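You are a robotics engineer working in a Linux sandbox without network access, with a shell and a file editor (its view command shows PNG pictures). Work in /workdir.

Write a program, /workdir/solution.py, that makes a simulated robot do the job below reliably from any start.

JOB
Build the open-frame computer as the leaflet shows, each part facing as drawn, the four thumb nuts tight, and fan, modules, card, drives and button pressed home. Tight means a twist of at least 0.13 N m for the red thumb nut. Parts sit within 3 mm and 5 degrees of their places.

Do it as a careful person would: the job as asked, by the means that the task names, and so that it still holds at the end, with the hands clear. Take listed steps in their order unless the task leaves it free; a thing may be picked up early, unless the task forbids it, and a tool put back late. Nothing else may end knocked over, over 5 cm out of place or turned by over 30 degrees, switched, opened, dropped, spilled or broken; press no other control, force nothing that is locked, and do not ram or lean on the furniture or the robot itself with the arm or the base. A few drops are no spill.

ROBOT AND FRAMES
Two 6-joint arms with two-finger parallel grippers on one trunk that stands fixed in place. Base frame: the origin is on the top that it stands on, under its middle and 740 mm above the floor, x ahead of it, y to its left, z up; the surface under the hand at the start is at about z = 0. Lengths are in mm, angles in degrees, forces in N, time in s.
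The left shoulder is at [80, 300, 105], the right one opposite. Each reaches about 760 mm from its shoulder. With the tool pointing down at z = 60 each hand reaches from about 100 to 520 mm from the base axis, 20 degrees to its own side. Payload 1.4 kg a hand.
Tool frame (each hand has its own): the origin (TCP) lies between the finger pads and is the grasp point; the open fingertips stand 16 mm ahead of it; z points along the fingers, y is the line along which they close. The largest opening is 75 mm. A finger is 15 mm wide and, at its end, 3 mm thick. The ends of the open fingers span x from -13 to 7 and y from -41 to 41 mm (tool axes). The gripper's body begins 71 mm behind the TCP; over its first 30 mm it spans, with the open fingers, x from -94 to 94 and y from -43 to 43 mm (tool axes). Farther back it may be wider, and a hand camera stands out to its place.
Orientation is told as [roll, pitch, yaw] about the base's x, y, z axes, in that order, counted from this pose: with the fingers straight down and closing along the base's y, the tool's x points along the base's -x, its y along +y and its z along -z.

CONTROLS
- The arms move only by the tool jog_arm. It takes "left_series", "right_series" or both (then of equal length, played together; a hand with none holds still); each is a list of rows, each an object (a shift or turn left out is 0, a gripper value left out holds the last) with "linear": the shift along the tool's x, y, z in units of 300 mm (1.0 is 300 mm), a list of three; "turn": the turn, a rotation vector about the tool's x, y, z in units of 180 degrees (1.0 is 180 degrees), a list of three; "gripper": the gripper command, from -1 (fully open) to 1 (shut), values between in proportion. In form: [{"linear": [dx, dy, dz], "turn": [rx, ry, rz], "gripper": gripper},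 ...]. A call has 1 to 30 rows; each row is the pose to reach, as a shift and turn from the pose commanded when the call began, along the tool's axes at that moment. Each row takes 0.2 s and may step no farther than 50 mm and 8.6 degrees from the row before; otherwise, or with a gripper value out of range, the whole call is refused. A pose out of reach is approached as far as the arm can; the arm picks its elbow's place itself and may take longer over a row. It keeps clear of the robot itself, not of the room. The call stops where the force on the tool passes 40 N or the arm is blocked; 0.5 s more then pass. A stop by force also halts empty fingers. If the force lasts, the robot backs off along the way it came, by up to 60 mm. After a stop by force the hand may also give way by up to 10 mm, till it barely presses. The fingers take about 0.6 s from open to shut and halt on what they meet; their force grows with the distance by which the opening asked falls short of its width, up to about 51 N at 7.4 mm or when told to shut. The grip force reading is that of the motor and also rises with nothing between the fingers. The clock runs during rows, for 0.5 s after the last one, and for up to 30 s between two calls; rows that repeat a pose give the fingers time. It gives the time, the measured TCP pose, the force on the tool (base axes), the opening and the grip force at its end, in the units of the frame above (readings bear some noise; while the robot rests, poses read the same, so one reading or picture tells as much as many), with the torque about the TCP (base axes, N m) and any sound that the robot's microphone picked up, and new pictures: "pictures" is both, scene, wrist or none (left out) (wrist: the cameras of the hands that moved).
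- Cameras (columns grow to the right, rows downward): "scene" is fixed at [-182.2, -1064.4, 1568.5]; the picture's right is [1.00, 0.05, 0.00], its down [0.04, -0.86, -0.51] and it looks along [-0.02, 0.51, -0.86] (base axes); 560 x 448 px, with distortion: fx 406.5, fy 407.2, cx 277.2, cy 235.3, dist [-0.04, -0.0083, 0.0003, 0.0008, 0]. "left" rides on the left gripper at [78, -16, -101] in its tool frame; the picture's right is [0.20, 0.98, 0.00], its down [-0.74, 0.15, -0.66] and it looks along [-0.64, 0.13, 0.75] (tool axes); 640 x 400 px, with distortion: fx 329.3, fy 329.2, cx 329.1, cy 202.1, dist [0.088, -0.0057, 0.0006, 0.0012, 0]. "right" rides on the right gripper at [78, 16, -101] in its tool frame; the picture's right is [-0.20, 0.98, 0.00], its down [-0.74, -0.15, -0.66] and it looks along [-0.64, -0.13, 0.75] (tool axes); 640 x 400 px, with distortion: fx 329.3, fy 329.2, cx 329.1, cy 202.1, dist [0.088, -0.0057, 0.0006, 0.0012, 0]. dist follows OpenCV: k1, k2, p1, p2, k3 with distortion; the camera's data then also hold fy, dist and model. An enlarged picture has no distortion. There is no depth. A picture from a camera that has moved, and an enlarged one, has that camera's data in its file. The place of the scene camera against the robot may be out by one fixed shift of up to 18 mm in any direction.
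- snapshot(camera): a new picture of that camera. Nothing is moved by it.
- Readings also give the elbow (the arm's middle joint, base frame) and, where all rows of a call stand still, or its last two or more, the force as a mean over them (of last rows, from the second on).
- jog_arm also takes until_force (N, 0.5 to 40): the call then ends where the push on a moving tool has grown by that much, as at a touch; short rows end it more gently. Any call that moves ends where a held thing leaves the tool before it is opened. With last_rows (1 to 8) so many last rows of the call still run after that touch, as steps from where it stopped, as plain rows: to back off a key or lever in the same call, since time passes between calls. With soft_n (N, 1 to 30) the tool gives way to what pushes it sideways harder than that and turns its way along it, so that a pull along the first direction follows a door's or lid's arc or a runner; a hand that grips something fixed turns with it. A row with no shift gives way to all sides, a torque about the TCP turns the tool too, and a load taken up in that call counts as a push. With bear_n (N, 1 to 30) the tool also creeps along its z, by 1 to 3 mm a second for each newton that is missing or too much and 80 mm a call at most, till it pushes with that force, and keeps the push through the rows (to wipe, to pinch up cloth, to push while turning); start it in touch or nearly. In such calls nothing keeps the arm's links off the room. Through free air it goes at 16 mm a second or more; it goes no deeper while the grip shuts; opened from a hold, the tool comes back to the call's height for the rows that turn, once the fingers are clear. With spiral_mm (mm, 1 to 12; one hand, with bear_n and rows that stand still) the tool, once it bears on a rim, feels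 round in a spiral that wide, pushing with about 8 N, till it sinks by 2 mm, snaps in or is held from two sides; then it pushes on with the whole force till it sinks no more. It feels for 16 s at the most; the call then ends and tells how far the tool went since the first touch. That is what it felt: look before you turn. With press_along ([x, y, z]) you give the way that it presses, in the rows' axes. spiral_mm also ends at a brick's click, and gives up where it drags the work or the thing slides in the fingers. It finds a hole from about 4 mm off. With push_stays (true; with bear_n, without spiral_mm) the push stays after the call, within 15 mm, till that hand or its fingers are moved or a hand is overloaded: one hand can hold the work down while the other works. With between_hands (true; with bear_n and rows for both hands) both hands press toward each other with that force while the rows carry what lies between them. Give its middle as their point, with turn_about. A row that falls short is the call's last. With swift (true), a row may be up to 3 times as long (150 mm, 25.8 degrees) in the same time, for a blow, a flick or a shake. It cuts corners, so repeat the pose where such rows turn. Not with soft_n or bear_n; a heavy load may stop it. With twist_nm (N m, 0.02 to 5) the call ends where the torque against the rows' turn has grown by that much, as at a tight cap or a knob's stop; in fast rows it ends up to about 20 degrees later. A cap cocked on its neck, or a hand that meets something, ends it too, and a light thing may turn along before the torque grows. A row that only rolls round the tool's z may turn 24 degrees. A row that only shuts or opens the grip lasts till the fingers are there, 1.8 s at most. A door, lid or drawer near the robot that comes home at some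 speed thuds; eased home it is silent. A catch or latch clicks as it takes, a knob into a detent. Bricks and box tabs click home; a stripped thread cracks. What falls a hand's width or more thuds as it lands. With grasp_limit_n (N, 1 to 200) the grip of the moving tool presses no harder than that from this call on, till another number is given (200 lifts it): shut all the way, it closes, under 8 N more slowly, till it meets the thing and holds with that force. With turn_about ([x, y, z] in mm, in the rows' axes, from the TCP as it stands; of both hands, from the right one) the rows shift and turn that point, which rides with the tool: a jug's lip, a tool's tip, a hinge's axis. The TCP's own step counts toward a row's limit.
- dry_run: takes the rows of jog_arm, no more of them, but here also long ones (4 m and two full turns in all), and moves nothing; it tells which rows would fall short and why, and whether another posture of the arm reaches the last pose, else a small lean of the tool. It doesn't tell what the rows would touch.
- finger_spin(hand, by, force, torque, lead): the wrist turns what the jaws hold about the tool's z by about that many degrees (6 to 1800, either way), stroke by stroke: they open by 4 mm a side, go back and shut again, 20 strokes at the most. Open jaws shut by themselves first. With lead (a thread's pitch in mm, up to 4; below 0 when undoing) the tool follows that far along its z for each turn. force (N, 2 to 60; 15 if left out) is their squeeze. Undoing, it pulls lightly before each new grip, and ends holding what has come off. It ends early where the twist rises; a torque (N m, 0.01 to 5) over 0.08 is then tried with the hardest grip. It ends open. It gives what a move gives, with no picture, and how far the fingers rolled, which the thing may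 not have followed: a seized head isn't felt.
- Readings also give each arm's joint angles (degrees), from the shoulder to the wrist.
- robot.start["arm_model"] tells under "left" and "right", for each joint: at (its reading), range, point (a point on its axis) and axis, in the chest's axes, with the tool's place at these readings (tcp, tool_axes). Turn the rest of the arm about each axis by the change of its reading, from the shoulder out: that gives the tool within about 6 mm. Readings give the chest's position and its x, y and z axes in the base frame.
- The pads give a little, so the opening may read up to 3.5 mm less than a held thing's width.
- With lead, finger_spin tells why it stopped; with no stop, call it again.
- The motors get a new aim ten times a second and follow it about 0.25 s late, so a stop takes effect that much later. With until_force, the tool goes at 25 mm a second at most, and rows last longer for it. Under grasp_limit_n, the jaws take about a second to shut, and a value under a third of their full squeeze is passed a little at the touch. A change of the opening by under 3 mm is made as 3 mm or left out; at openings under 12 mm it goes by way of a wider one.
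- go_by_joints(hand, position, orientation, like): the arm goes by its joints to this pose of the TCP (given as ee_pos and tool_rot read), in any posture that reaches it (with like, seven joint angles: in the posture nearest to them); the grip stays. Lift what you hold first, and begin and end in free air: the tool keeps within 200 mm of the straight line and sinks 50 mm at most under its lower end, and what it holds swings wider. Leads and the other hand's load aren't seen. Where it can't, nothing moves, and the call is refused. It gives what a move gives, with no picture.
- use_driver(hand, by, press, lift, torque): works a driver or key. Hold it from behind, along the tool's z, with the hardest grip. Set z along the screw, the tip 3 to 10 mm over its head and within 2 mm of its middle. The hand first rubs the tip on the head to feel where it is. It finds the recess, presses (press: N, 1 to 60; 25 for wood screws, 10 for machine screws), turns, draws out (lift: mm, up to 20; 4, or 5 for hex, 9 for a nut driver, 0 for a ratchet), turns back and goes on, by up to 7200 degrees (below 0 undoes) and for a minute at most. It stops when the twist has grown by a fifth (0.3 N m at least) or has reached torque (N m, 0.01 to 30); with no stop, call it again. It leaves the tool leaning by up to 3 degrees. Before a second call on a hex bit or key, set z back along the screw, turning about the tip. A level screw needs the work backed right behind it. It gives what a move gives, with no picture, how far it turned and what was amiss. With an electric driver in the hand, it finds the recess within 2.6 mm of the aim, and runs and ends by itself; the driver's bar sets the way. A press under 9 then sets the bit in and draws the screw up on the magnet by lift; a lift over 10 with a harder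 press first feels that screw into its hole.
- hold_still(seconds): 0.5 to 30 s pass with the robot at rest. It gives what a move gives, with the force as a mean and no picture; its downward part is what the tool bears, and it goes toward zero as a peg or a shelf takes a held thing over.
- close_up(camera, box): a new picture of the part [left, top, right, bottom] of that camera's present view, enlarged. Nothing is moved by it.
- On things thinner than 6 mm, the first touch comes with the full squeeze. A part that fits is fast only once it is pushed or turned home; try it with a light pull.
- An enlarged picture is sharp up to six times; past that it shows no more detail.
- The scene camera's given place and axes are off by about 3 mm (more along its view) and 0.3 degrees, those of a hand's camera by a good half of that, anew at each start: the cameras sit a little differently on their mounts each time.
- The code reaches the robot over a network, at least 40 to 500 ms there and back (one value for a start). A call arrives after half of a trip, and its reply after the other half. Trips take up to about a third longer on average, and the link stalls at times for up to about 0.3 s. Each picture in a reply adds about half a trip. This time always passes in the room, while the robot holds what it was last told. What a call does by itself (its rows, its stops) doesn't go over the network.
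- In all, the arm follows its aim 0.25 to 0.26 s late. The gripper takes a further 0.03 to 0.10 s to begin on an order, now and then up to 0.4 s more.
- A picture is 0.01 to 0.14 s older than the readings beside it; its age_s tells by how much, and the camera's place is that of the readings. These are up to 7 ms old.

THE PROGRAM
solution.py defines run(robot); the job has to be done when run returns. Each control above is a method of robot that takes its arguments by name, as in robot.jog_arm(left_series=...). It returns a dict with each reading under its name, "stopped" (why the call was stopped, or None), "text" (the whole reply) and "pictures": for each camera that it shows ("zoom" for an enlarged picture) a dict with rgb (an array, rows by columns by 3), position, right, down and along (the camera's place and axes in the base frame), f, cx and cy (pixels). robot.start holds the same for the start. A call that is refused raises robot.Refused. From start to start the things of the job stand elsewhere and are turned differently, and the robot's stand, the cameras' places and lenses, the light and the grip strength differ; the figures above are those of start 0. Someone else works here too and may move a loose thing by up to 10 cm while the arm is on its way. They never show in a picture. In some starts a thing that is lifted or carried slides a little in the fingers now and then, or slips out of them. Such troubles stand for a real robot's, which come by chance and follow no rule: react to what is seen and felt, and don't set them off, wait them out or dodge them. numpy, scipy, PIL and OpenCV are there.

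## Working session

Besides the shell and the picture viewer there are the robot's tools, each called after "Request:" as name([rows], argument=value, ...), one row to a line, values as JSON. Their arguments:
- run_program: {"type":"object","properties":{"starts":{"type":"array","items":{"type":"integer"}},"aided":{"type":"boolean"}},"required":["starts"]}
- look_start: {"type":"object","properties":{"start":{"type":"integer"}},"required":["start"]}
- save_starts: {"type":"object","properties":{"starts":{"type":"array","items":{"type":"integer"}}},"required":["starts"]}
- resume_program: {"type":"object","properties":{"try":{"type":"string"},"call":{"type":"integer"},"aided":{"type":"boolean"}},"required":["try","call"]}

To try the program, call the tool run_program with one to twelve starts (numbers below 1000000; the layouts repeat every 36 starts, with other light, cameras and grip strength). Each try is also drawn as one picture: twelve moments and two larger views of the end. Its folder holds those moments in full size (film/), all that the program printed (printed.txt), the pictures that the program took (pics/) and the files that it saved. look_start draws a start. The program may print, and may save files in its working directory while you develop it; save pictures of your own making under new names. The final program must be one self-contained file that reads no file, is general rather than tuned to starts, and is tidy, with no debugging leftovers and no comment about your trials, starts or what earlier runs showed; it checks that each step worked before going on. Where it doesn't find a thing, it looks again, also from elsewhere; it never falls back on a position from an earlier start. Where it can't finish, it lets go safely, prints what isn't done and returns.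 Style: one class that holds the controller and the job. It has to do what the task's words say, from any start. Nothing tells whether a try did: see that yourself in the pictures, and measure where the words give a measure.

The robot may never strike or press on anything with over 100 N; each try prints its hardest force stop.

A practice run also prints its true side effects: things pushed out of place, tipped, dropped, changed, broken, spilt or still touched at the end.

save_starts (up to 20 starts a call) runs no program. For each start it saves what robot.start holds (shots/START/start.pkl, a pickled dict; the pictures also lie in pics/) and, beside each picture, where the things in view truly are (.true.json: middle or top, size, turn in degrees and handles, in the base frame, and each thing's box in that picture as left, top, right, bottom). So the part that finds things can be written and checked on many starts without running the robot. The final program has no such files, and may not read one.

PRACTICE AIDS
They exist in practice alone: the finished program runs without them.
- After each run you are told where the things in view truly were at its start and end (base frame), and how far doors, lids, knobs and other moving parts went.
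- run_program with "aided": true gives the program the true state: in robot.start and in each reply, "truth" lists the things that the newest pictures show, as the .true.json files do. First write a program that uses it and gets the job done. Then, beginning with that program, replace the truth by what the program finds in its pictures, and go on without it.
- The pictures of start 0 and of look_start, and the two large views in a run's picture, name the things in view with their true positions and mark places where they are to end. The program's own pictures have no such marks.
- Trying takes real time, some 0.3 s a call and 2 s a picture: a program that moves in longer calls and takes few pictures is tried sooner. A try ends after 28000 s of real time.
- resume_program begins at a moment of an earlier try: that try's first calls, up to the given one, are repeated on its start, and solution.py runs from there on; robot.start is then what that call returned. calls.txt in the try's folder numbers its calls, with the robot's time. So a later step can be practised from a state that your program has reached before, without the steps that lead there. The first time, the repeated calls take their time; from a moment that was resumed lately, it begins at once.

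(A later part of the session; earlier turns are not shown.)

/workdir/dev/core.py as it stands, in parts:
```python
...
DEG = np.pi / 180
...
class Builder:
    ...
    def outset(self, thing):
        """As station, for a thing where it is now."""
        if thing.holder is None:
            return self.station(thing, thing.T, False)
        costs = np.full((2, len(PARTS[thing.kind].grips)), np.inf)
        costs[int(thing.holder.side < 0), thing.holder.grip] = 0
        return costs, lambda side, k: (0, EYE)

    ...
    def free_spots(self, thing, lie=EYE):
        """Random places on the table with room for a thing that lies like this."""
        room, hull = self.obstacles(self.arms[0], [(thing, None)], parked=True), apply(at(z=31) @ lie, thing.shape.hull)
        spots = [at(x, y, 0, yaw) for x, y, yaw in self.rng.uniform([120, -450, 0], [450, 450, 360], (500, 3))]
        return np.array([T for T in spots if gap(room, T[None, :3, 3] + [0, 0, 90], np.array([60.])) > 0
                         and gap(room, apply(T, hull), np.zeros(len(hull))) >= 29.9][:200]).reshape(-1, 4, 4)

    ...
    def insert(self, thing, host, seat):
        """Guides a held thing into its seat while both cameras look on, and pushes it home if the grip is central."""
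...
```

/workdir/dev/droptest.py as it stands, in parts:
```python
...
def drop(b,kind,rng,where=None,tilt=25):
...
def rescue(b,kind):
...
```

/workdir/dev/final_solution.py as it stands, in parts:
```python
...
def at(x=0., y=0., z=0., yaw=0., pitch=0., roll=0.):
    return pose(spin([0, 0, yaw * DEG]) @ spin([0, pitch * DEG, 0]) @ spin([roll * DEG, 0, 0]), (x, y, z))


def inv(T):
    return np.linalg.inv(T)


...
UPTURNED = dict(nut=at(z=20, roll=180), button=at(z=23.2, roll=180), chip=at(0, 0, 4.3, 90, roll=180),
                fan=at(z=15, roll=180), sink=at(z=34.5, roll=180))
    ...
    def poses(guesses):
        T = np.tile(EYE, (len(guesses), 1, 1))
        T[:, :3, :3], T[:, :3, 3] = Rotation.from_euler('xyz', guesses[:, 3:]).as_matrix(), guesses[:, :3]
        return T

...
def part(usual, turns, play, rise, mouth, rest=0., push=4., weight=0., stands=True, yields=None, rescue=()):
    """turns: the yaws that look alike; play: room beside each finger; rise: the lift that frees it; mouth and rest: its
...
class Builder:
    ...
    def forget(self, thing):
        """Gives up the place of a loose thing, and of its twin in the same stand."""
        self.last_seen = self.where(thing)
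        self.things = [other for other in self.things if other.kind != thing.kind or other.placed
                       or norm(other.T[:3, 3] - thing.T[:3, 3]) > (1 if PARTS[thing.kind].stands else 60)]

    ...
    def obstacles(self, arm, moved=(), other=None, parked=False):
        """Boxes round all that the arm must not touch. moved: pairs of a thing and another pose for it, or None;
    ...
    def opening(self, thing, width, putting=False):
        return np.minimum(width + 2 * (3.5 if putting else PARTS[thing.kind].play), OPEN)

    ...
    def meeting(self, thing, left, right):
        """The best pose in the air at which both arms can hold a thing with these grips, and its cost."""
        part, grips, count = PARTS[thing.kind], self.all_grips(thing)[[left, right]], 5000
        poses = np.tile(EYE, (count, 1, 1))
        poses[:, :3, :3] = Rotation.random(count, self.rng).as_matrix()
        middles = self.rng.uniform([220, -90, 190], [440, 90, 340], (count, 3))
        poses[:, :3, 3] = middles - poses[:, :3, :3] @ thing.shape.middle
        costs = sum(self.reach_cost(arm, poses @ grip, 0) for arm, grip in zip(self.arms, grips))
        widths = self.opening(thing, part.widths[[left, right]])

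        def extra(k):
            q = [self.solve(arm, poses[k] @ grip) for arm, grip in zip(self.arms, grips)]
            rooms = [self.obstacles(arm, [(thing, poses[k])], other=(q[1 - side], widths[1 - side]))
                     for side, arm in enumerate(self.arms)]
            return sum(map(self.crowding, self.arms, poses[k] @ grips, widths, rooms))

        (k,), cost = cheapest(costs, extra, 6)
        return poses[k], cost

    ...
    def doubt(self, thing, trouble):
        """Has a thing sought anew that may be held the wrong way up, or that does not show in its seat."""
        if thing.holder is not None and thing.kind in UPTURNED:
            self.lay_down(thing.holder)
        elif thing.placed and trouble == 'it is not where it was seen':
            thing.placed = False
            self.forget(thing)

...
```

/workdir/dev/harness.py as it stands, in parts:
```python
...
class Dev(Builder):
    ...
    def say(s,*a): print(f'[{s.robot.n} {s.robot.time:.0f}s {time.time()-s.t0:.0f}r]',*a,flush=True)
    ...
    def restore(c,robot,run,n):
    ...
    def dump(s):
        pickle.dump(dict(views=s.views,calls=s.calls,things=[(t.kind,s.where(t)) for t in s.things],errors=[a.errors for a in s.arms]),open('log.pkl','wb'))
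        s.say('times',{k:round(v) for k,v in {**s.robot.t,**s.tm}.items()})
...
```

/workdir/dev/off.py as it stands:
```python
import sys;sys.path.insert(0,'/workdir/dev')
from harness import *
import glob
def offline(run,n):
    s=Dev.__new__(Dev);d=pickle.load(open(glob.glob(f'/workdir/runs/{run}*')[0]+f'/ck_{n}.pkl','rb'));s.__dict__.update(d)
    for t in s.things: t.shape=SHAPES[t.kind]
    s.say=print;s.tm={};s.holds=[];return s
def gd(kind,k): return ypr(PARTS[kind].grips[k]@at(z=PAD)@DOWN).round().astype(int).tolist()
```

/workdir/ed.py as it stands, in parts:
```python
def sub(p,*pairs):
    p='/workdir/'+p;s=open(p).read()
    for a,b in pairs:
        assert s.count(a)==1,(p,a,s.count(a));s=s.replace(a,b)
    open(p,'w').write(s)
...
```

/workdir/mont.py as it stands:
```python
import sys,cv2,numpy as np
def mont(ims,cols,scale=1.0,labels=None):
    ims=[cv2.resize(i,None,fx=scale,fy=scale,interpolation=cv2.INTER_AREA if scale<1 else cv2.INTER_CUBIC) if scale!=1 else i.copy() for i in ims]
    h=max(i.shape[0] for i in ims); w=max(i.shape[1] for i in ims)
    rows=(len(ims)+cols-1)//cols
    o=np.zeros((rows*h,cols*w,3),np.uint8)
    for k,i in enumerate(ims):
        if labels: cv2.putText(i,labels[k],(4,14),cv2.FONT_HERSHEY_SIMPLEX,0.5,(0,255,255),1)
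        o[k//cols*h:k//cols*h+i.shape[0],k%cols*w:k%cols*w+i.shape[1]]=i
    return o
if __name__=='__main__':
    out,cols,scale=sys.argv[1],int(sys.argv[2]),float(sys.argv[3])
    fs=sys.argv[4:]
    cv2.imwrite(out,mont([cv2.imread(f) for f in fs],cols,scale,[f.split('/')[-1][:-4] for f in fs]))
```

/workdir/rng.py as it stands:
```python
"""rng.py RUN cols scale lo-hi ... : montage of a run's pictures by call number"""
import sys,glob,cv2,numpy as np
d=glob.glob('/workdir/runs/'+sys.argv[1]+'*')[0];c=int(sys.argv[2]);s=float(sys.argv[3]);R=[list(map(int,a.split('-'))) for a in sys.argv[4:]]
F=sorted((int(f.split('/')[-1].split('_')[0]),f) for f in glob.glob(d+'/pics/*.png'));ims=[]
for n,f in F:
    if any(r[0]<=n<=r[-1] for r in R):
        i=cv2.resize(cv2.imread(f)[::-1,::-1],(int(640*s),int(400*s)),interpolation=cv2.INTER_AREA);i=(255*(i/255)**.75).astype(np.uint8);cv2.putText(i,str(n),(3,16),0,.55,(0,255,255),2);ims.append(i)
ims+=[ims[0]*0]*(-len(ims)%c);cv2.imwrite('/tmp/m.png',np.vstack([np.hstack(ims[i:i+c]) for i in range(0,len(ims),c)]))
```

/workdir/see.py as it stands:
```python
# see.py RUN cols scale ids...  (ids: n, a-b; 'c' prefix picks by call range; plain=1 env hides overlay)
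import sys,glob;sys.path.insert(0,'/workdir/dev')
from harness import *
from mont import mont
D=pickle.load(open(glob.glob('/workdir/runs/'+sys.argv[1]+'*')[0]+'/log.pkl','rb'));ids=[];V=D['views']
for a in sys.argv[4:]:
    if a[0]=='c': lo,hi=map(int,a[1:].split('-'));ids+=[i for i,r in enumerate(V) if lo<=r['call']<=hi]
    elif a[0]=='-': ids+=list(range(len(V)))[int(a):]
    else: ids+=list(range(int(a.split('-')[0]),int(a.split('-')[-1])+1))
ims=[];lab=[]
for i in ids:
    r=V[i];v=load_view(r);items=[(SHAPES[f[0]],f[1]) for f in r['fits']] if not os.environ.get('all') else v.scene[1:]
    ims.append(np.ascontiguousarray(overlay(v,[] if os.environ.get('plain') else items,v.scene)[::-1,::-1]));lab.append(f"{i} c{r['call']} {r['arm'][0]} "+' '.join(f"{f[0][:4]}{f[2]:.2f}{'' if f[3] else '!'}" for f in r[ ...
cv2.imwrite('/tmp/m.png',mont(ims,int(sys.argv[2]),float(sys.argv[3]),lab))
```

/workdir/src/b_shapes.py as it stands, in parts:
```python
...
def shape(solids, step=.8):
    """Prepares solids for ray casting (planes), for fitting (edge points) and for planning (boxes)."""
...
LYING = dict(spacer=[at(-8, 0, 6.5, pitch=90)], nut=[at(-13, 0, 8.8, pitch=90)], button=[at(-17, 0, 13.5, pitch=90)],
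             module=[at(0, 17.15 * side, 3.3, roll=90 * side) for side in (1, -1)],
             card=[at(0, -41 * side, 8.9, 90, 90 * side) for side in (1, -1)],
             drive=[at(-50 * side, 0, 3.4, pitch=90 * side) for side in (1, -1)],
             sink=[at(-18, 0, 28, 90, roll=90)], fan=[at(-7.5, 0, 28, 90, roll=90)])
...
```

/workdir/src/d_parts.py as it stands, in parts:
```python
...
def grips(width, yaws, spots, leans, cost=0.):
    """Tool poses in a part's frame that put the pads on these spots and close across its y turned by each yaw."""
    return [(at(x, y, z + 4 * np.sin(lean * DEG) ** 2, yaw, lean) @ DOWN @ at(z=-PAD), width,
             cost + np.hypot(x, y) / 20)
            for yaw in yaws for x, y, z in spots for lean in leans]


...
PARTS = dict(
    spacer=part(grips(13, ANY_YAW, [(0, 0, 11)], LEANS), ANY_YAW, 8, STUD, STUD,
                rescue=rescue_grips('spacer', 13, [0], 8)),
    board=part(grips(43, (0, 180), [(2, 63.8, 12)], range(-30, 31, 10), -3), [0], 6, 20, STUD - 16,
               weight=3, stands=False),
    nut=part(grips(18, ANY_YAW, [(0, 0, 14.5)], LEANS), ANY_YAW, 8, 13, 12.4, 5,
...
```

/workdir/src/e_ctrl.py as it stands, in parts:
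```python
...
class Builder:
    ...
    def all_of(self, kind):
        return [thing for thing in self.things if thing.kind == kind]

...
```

View /tmp/m.png

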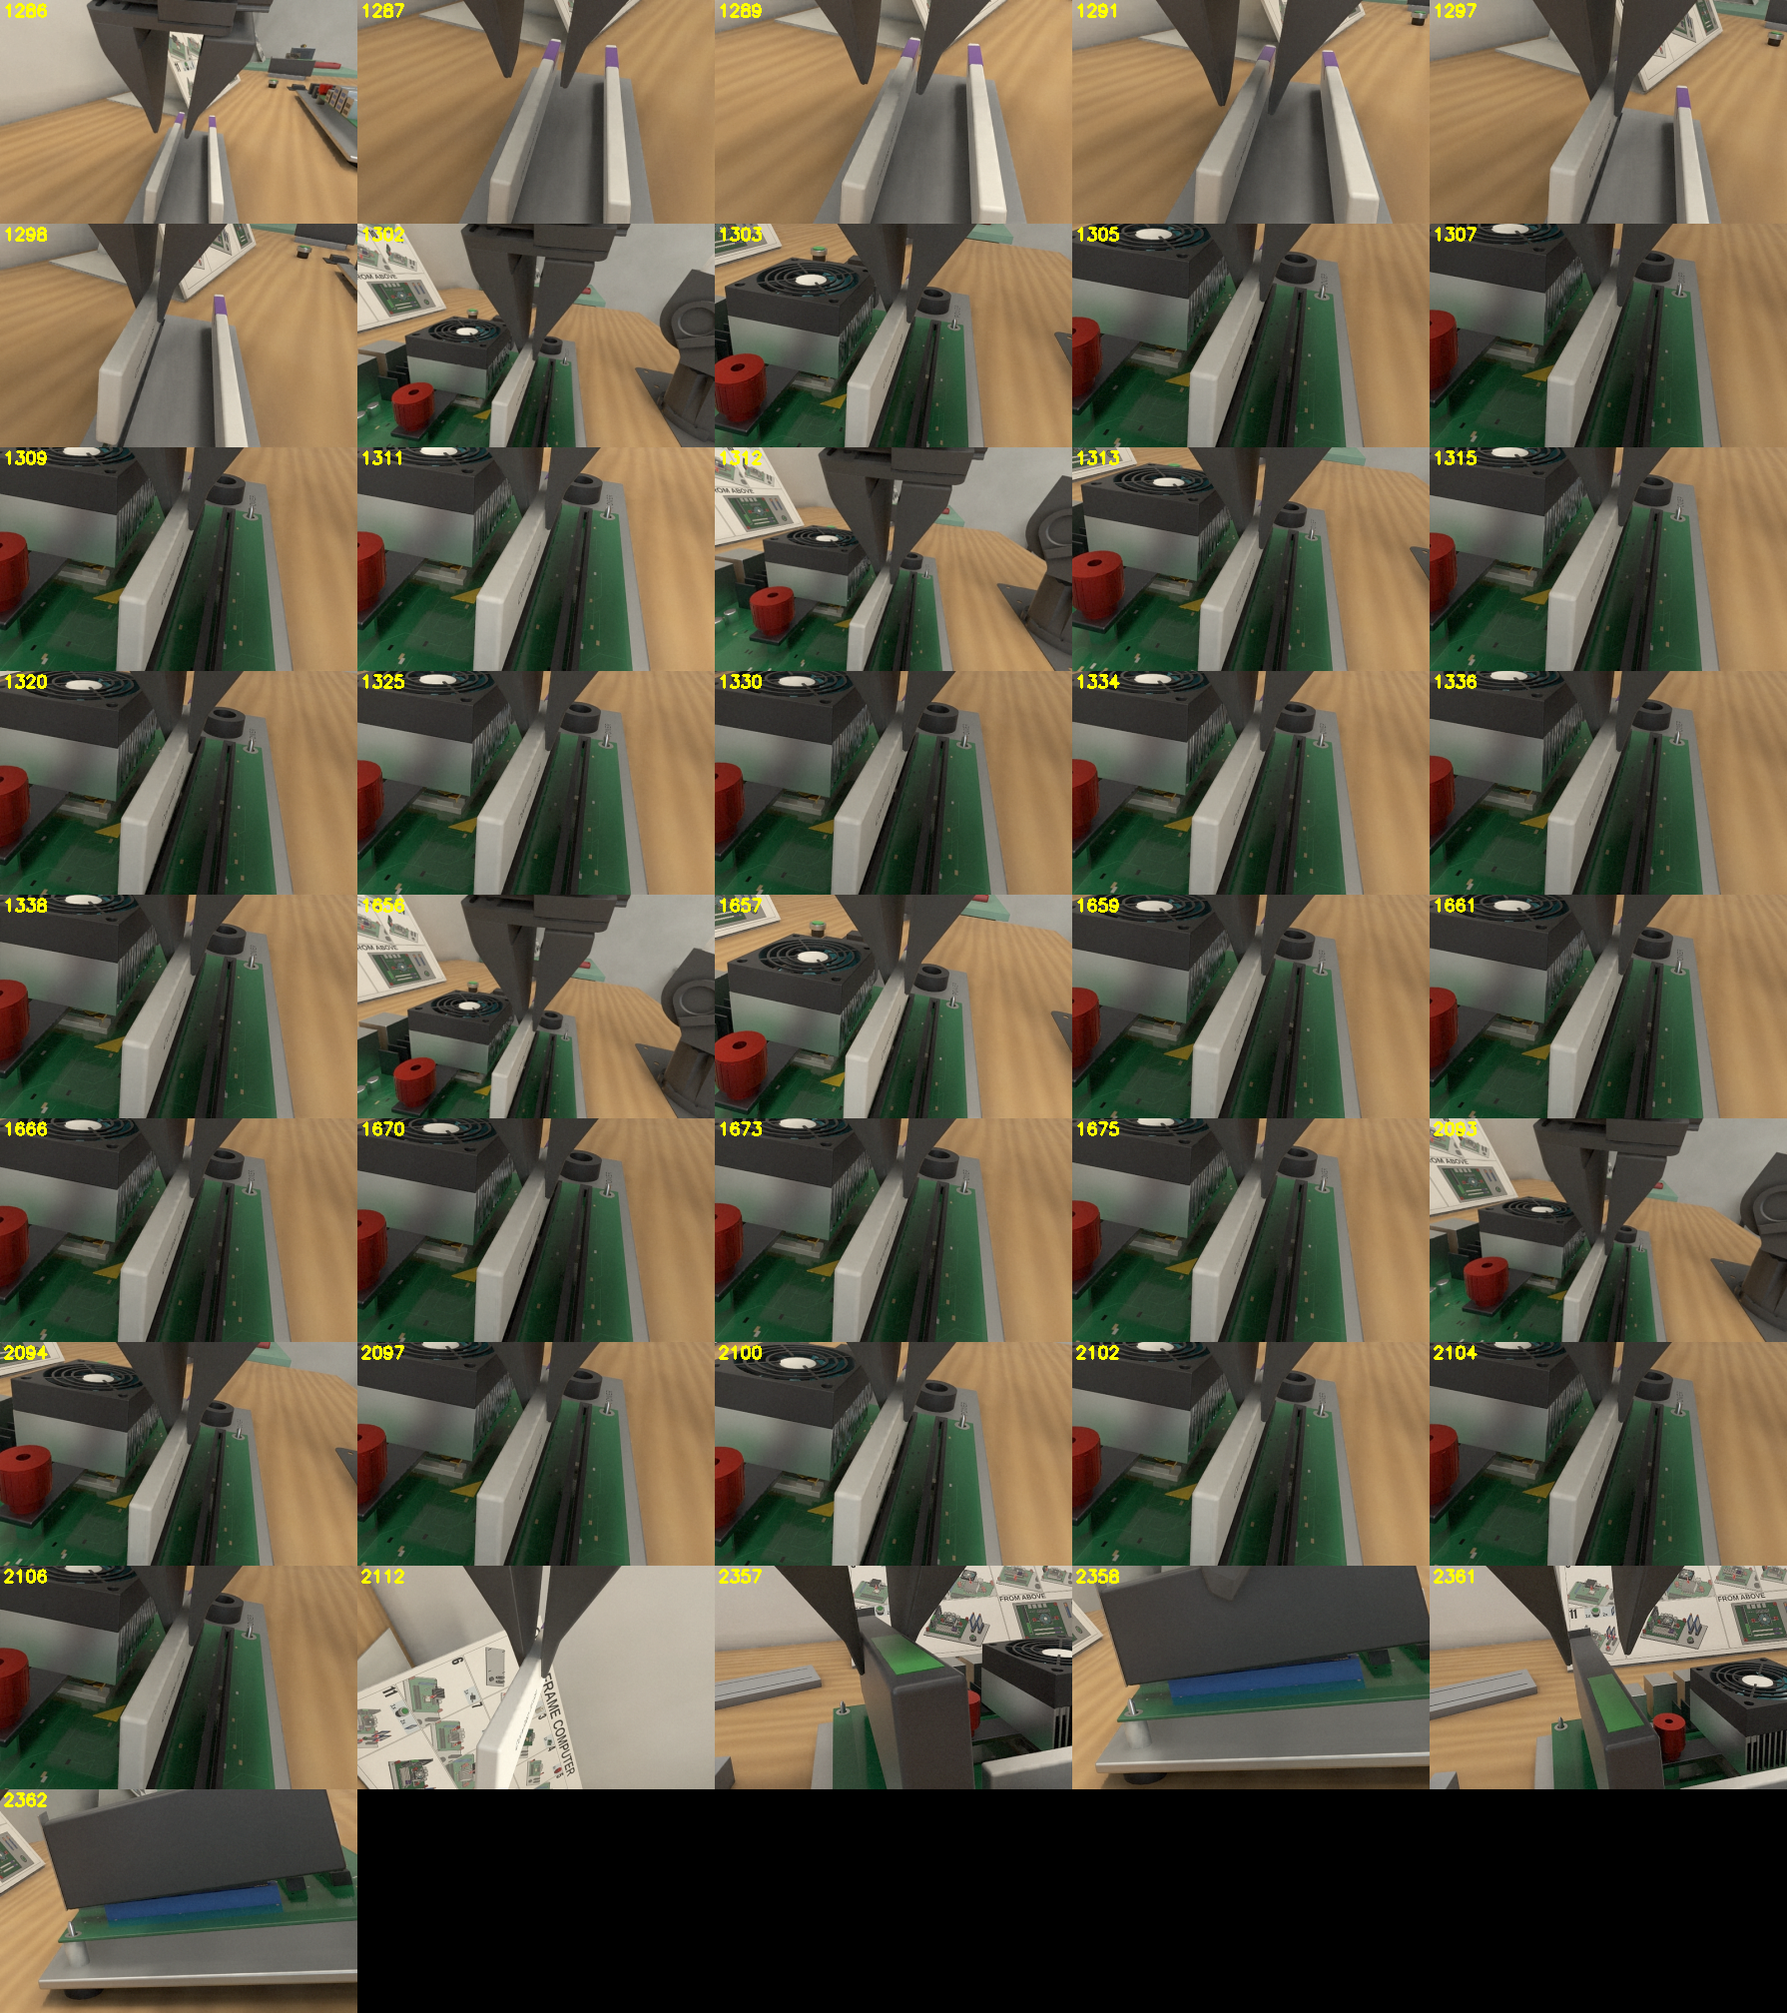

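```bash
cd /workdir; export OMP_NUM_THREADS=1 OPENBLAS_NUM_THREADS=1; cat > /tmp/card.py <<'EOF'
import sys,warnings;sys.path.insert(0,'/workdir/dev');warnings.simplefilter('ignore')
from off import *
s=offline('052_start126',1277);c=s.all_of('card')[0]
print(np.c_[c.shape.box_poses[:,:3,3],c.shape.halves] if hasattr(c.shape,'halves') else vars(c.shape).keys())
for lie in core.LYING['card']:
  for S in s.free_spots(c,lie)[:2]:
    c.T=S@lie;costs,cr=s.outset(c);o=np.argsort(costs,None)[:6]
    print(S[:2,3].round(),[(round(costs.flat[i],1),round(float(cr(*np.unravel_index(i,costs.shape))[0]),1),round(np.arccos(-(c.T@PARTS['card'].grips[i%costs.shape[1]])[2,2])/DEG)) for i in o],flush=True)
EOF
time timeout 30 python /tmp/card.py; grep -n -A22 "^def shape" src/b_shapes.py; grep -n -A16 "^def hand_balls" src/*.py
```

```text
dict_keys(['normals', 'offsets', 'owner', 'first', 'edges', 'hull', 'names', 'sharp', 'colours', 'middle', 'radius', 'box_poses', 'box_halves'])
[ 251. -368.] [(np.float64(0.1), 1.0, 0), (np.float64(0.1), 1.0, 0), (np.float64(0.1), 1.0, 0), (np.float64(0.1), 1.3, 10), (np.float64(0.1), 1.3, 10), (np.float64(0.2), 1.4, 10)]
[ 249. -319.] [(np.float64(0.1), 1.0, 0), (np.float64(0.1), 1.0, 0), (np.float64(0.1), 1.3, 10), (np.float64(0.1), 1.3, 10), (np.float64(0.2), 1.4, 10), (np.float64(0.3), 1.4, 10)]
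[ 400. -345.] [(np.float64(0.1), 1.3, 10), (np.float64(0.1), 1.3, 10), (np.float64(0.2), 1.0, 0), (np.float64(0.3), 1.0, 0), (np.float64(0.3), 1.3, 20), (np.float64(0.3), 1.3, 20)]
[ 239. -447.] [(np.float64(0.1), 1.0, 0), (np.float64(0.1), 1.0, 0), (np.float64(0.1), 1.3, 10), (np.float64(0.1), 1.0, 0), (np.float64(0.1), 1.3, 10), (np.float64(0.1), 1.4, 10)]
71:def shape(solids, step=.8):
72-    """Prepares solids for ray casting (planes), for fitting (edge points) and for planning (boxes)."""
73-    planes, edges, corners, boxes = [], [np.zeros((0, 10))], [], []
74-    for k, s in enumerate(solids):
75-        foot, top = np.insert(s.foot, 2, s.z[0], 1), np.insert(s.top, 2, s.z[1], 1)
76-        n = np.cross(np.roll(foot, -1, 0) - foot, top - foot)
77-        n = np.r_[n / norm(n)[:, None], [[0, 0, 1], [0, 0, -1]]]
78-        d = (n * np.r_[foot, top[:1], foot[:1]]).sum(1)
79-        if s.bevel:
80-            a, b = np.nonzero(np.triu(np.abs(n @ n.T) < .5))
81-            n, d = np.r_[n, (n[a] + n[b]) / 2 ** .5], np.r_[d, (d[a] + d[b] - s.bevel) / 2 ** .5]
82-        n = n @ s.T[:3, :3].T
83-        planes.append(np.c_[n, d + n @ s.T[:3, 3], np.full(len(n), k)])
84-        own = np.r_[foot, top]
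85-        corners.append(apply(s.T, own))
86-        if s.z[1] - s.z[0] > .3:
87-            boxes.append((s.T @ pose(p=(own.min(0) + own.max(0)) / 2), np.ptp(own, axis=0) / 2))
88-        for rows in solid_edges(s, step) if s.weight else ():
89-            edges.append(np.c_[rows, np.tile([k, s.weight, len(edges)], (len(rows), 1))])
90-    planes, corners = np.concatenate(planes).astype(np.float32), np.concatenate(corners)
91-    owner = planes[:, 4].astype(int)
92-    hull = np.concatenate([apply(T, list(itertools.product(*(np.linspace(-h, h, int(h / 9) + 2) for h in half))))
93-                           for T, half in sorted(boxes, key=lambda b: -np.sort(b[1])[1:].prod())[:3]])
src/a_geom.py:142:def hand_balls(width, side):
src/a_geom.py-143-    """Balls (x, y, z, radius) that fill the fingers, the gripper and its camera."""
src/a_geom.py-144-    balls = []
src/a_geom.py-145-    for z in (14.5, 10, 4, -3, -11, -21, -34, -49, -64):
src/a_geom.py-146-        back, front, thick = (np.interp(z, [f[0] for f in FINGER], [f[k] for f in FINGER]) for k in (1, 2, 4))
src/a_geom.py-147-        r = thick / 2
src/a_geom.py-148-        for x in np.linspace(back + r, front - r, 4):
src/a_geom.py-149-            balls += [(x, sign * (width / 2 + r), z, r * (1 if z > -15 else 1.15)) for sign in (-1, 1)]
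src/a_geom.py-150-    balls += [(x, y, -88, 23) for x in (-74, -44, -14) for y in (-36, 0, 36)]
src/a_geom.py-151-    balls += [(-44, 0, -120, 40), (-44, 0, -160, 42), (30, -8 * side, -118, 14), (78, -16 * side, -103, 25)]
src/a_geom.py-152-    return np.array(balls)
src/a_geom.py-153-
src/a_geom.py-154-
src/a_geom.py-155-def guarded_balls(width, side):
src/a_geom.py-156-    """Balls on the tool that the robot itself keeps off its body."""
src/a_geom.py-157-    fingers = [(0, 0, 6, 11), (-29, 7, -22, 10), (-56, -6, -70, 38), (-87, 20, -61, 8), (0, 16, -52, 12)]
src/a_geom.py-158-    pairs = [(x, y + width / 2, z, r) for x, y, z, r in fingers] + [(-81, 31, -76, 12), (-7, 32, -79, 14)]
real	0m2.147s
user	0m2.033s
sys	0m0.103s
```

```bash
cd /workdir; cat runs/056_start126/solution.py; cat > solution.py <<'EOF'
import sys;sys.path.insert(0,'/workdir/dev')
from droptest import *
def run(robot):
    b=Dev.restore(robot,'052_start126',148)
    b.handled=False;rng=np.random.default_rng(3)
    try:
        for i in range(2):
            for t in b.all_of('card'): t.tested=0
            if i==0: drop(b,'card',rng,None,35)
            else:
                c=b.all_of('card')[0];b.forget(c)
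            t0=time.time();rescue(b,'card');b.say('took',time.time()-t0)
    except Exception:
        import traceback;traceback.print_exc(file=sys.stdout)
    finally: b.dump()
EOF
```

```text
import sys; sys.path.insert(0,'/workdir/dev')
from droptest import *
def run(robot):
    b=Dev.restore(robot,'055_start126',275)
    for k in ('fan','sink'): rescue(b,k)
    b.checkpoint('both')
    flips(b,[(k,None) for k in ('button','nut','chip')])
```

Request:
resume_program(try="052_start126", call=148, aided=true)

```text
start 126: the program ran to its end; ended at 429 s after 118 calls; force stops 0; side effects: none; picture: runs/061_start126/film.png
truly, at the start (base frame, mm): open frame middle [310.0, -45.0, 23.0], turned -92.0 degrees; green motherboard middle [286.0, 256.0, 36.0], turned -88.0 degrees; white spacer middle [469.0, -325.0, 8.0], turned 53.0 degrees; white spacer middle [374.0, -461.0, 8.0], turned 85.0 degrees; cpu chip middle [388.0, -273.0, 16.0], turned -54.0 degrees; red thumb nut middle [429.0, -445.0, 10.0], turned -129.0 degrees; red thumb nut middle [536.0, -320.0, 10.0], turned 28.0 degrees; heat sink fan middle [549.0, 385.0, 8.0], turned 19.0 degrees; ram module middle [444.0, 238.0, 21.0], turned -87.0 degrees; ram module middle [482.0, 240.0, 21.0], turned -87.0 degrees; graphics card middle [341.0, -525.0, 42.0], turned -94.0 degrees; solid-state drive middle [312.0, 421.0, 54.0], turned -108.0 degrees; solid-state drive middle [324.0, 459.0, 54.0], turned -108.0 degrees; chip stand middle [388.0, -273.0, 7.0], turned -54.0 degrees; module stand middle [463.0, 239.0, 5.0], turned -87.0 degrees; drive stand middle [318.0, 440.0, 11.0], turned -108.0 degrees
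truly, at the end (base frame, mm): open frame middle [310.0, -45.0, 23.0], turned -92.0 degrees; green motherboard middle [288.0, 256.0, 36.0], turned -86.0 degrees; heat sink middle [111.0, -91.0, 18.0], turned 105.0 degrees; red thumb nut middle [429.0, -445.0, 10.0], turned -129.0 degrees; heat sink fan middle [549.0, 385.0, 8.0], turned 19.0 degrees; ram module middle [444.0, 238.0, 21.0], turned -87.0 degrees; ram module middle [482.0, 240.0, 21.0], turned -87.0 degrees; graphics card middle [169.0, 140.0, 9.0], turned 107.0 degrees; solid-state drive middle [312.0, 421.0, 54.0], turned -108.0 degrees; solid-state drive middle [324.0, 459.0, 54.0], turned -108.0 degrees; card stand middle [346.0, -529.0, 8.0], turned -94.0 degrees; module stand middle [463.0, 239.0, 5.0], turned -87.0 degrees; drive stand middle [318.0, 440.0, 11.0], turned -108.0 degrees
```

```bash
cd /workdir; cut -c1-220 runs/061_start126/log.txt | tail -50; python rng.py 061_start126 5 .5 150-300 2>/dev/null || python see.py 061_start126 5 .5 $(seq 0 34)
```

```text
[160 204s 8r]     poised [-0.2 -0.5 -0.3 -0.2 -0.1  0. ] w 35.9 v3
[161 205s 9r]     shut [-0.3 -0.4 -0.2 -0.2 -0.1  0. ] w 17.6 v3
[165 208s 13r]     stand [0.8 0.4] [ 339.5 -525.3   29.1  -93.5   -1.     0.6] 
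[168 215s 17r] DROP card [ 347. -358.   61. -100.  -25.    4.]
[170 218s 19r] it slipped out of the fingers
[187 248s 39r] SEARCHED card [array([ 362.4, -362.8,    9.2,  155.2,  -89.6,   96.1])] TRUE [([383.0, -334.0, 9.0], 169.0, 90)]
[187 248s 56r] WAY card [ 362. -363.  155.] 23.7 [('right', 358, [8, 10, 41, 90, 0, 90]), ('left', 38, [0, -36, 58, 90, -30, 0])] 
[197 280s 70r]     poised [ 0.9  0.  -1.2 -0.  -0.1 -0. ] w 75.0 v14
[199 284s 71r]     shut [ 1.  -0.1  0.3  0.2  0.  -0.1] w 58.0 v14
[219 314s 92r]     poised [ 0.4  0.1 -0.3  0.4  0.2 -0. ] w 35.9 v20
[220 315s 92r]     shut [ 0.2  1.5 -0.4  0.   0.2  0. ] w 17.6 v20
[224 319s 95r] RESULT card OK 0 left 17.6
[225 319s 96r] TRUE [([444.0, -72.0, 297.0], -139.0, 44)] [ 445.  -88.  273. -138.  -10.   44.]
[235 341s 103r] took 84.312020778656
[246 360s 114r] SEARCHED card [array([116.1, 147.4,   9.4, -26.9,  89.7, -30.8])] TRUE [([172.0, 140.0, 9.0], 82.0, 90)]
[246 360s 123r] WAY card [116. 147. -27.] 23.0 [('left', 293, [-8, -10, 41, -90, 0, 90]), ('right', 240, [0, 54, 26, -90, 40, 180]), ('left', 100, [0, 0, 58, 90, -20, 0])] 
[261 392s 135r]     poised [-0.7  0.6 -0.5  0.1  0.3 -0.1] w 74.8 v30
[263 395s 136r]     shut [ 0.2  0.6  2.4  0.2  1.  -0. ] w 58.0 v30
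[265 397s 139r]   trouble card the hands cannot meet
[265 397s 139r] SEARCHED card [array([113.5, 152.9,  34.8, 102.3,  89.5,  98.6])] TRUE [([169.0, 141.0, 30.0], -44.0, 90)]
[265 397s 158r] WAY card [114. 153. 102.] inf [('left', 0, [0, -54, 58, 90, -70, 0])] 
[265 397s 158r]   trouble card it is out of reach
[265 397s 158r] SEARCHED card [array([113.5, 152.9,  34.8, 102.3,  89.5,  98.6])] TRUE [([169.0, 141.0, 30.0], -44.0, 90)]
[265 397s 177r] WAY card [114. 153. 102.] inf [('left', 0, [0, -54, 58, 90, -70, 0])] 
[265 397s 177r]   trouble card it is out of reach
[265 397s 177r] SEARCHED card [array([113.5, 152.9,  34.8, 102.3,  89.5,  98.6])] TRUE [([169.0, 141.0, 30.0], -44.0, 90)]
[265 397s 196r] WAY card [114. 153. 102.] inf [('left', 0, [0, -54, 58, 90, -70, 0])] 
[265 397s 196r]   trouble card it is out of reach
[265 397s 196r] RESULT card FAILED
[265 397s 196r] there is no place to let go
[266 429s 207r] took 103.7637243270874
[266 429s 207r] times {'go_by_joints': 12, 'dry_run': 2, 'jog_arm': 64, 'snapshot': 7, 'close_up': 15, 'route': 1, 'fit': 10}
```

View /tmp/m.png

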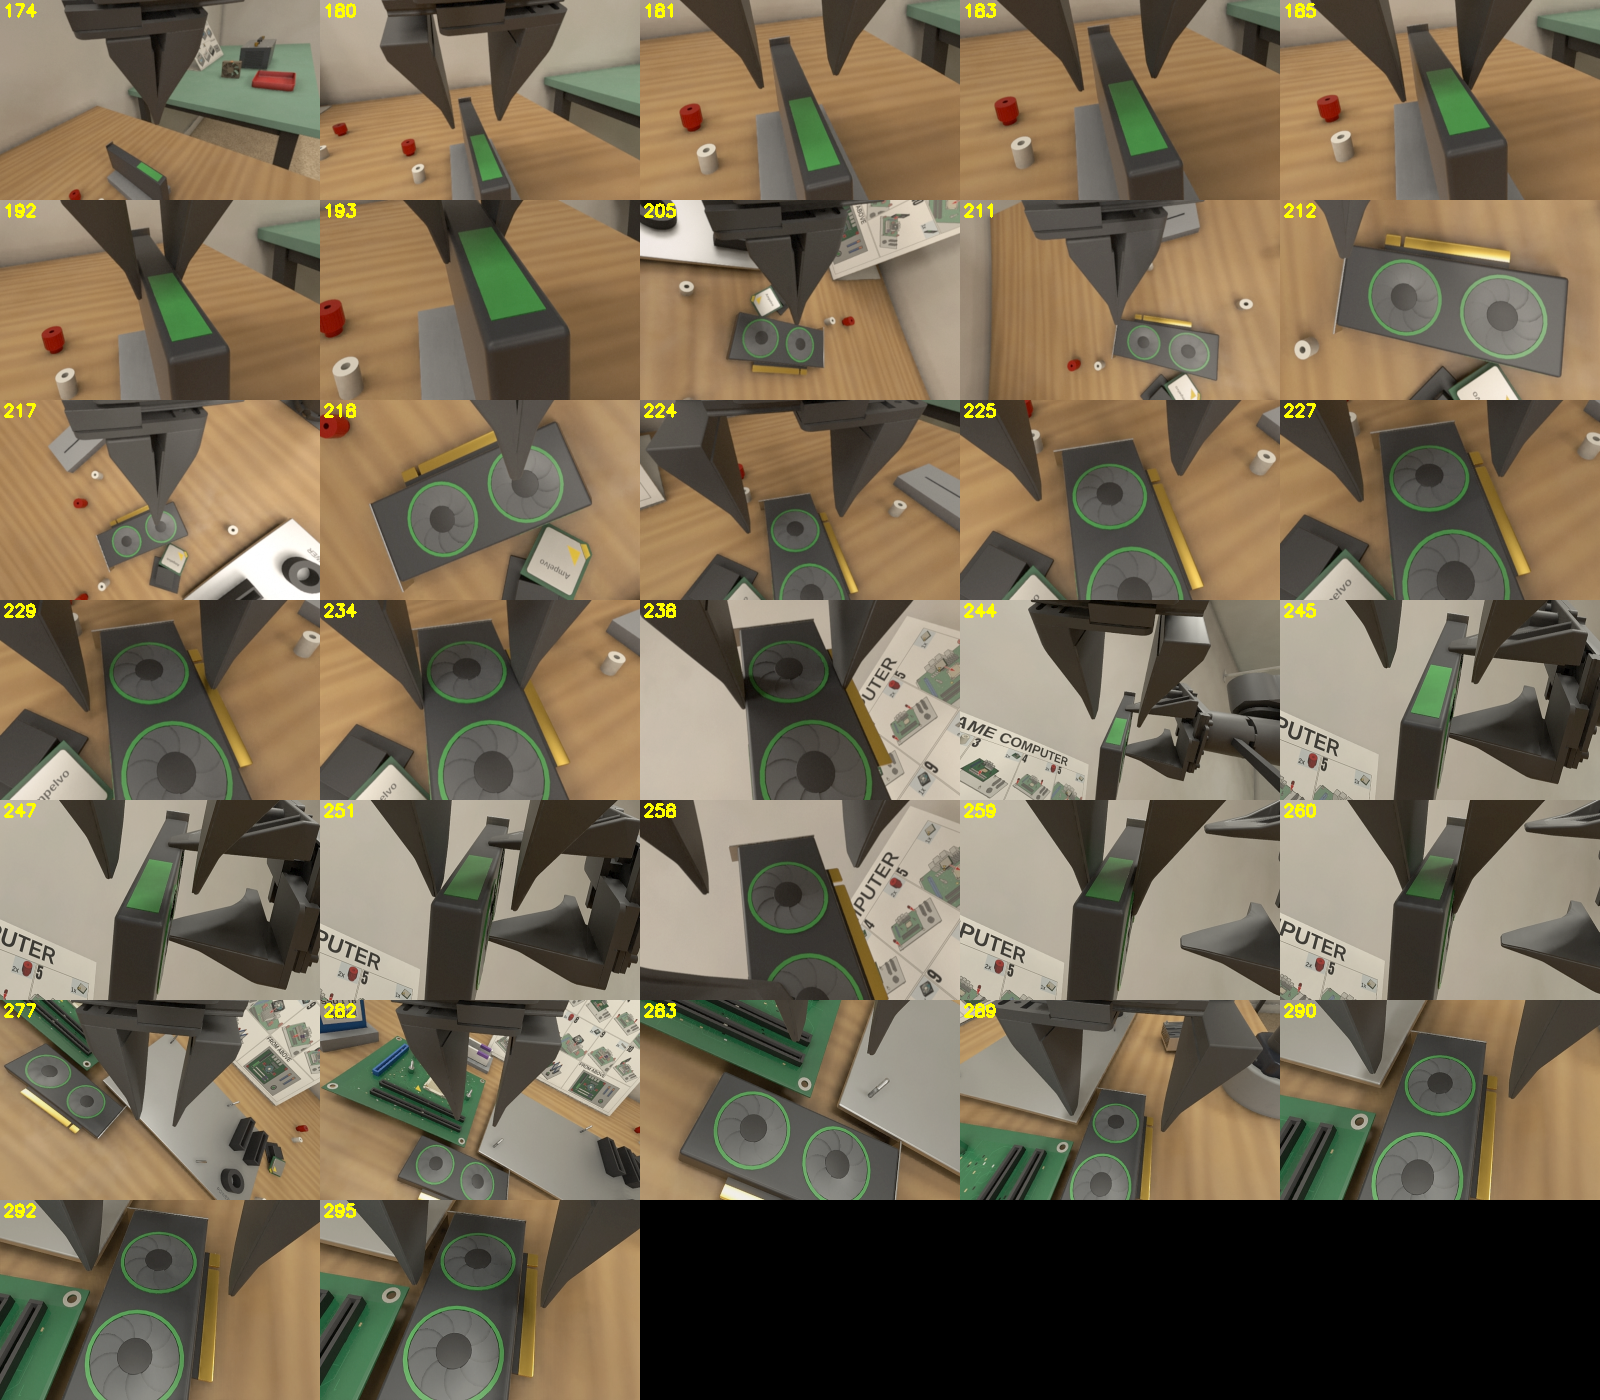

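```bash
cd /workdir; export OMP_NUM_THREADS=1 OPENBLAS_NUM_THREADS=1; cat > /tmp/card.py <<'EOF'
import sys,warnings;sys.path.insert(0,'/workdir/dev');warnings.simplefilter('ignore')
from off import *
s=offline('052_start126',148);c=s.all_of('card')[0];a=s.arms[0]
for deep in(0,2.4):
    c.holder=a;a.held=c;a.grip=293;c.T=inv(PARTS['card'].grips[293]@at(z=deep));print(deep,s.meeting(c,293,240)[1],flush=True)
EOF
python /tmp/card.py; python - <<'EOF'
from ed import *
sub('src/g_plan.py',
('''        widths = self.opening(thing, part.widths[[left, right]])

''','''        widths = self.opening(thing, part.widths[[left, right]])
        holding = [arm is thing.holder and arm.grip == grip for arm, grip in zip(self.arms, (left, right))]

'''),
('''            rooms = [self.obstacles(arm, [(thing, poses[k])], other=(q[1 - side], widths[1 - side]))
                     for side, arm in enumerate(self.arms)]
''','''            rooms = [self.obstacles(arm, [(thing, None if holds else poses[k])], other=other)
                     for arm, holds, other in zip(self.arms, holding, zip(q[::-1], widths[::-1]))]
'''))
sub('src/j_job.py',
('''        """Has a thing sought anew that may be held the wrong way up, or that does not show in its seat."""
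        if thing.holder is not None and thing.kind in UPTURNED:
''','''        """Has a thing sought anew that may be held the wrong way up or to no use, or does not show in its seat."""
        if thing.holder is not None and (thing.kind in UPTURNED or trouble == 'it is out of reach'):
'''))
EOF
./mk.sh; python /tmp/card.py; python final.py; cp dev/final_solution.py solution.py; cp solution.py dev/fallback_062.py; rm -rf dev/src_062; cp -r src dev/src_062; sed -n '/def obstacles/,/def partner/p' solution.py
```

```text
0 2.7323627971772373
2.4 inf
0 0.06301180153792063
2.4 0.07102019157332282
unused: []
undefined: []
2411 lines; 0 over 130; 0 over 120; max 120
    def obstacles(self, arm, moved=(), other=None, parked=False):
        """Boxes round all that the arm must not touch. moved: pairs of a thing and another pose for it, or None;
        other: another posture and opening for the other arm."""
        poses = [[at(z=-50), at(-12, 0, 20), at(-12, 0, 50), at(-12, 0, 450)]]
        halves = [[(2000, 2000, 50), (52, 52, 20), (46, 46, 50), (30, 30, 400)]]
        for each in self.arms:
            poses.append([each.home @ at(z=-70), each.home @ at(z=-100)])
            halves.append([(38, 38, 35), (38, 102, 12)])
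        for thing in self.things:
            T = next((T for one, T in moved if one is thing), None if thing.holder is arm else self.where(thing))
            if T is not None:
                poses.append(T @ thing.shape.box_poses)
                halves.append(thing.shape.box_halves)
        partner = self.partner(arm)
        centres, radii, _ = self.balls(partner, *(other or ((self.parking(partner), 0) if parked else
                                                           (self.joints(partner), partner.width))))
        back = inv(np.concatenate(poses))
        return Record(turns=back[:, :3, :3].transpose(0, 2, 1), shifts=back[:, :3, 3], halves=np.concatenate(halves),
                      centres=centres[0], radii=radii)

    def partner(self, arm):
```

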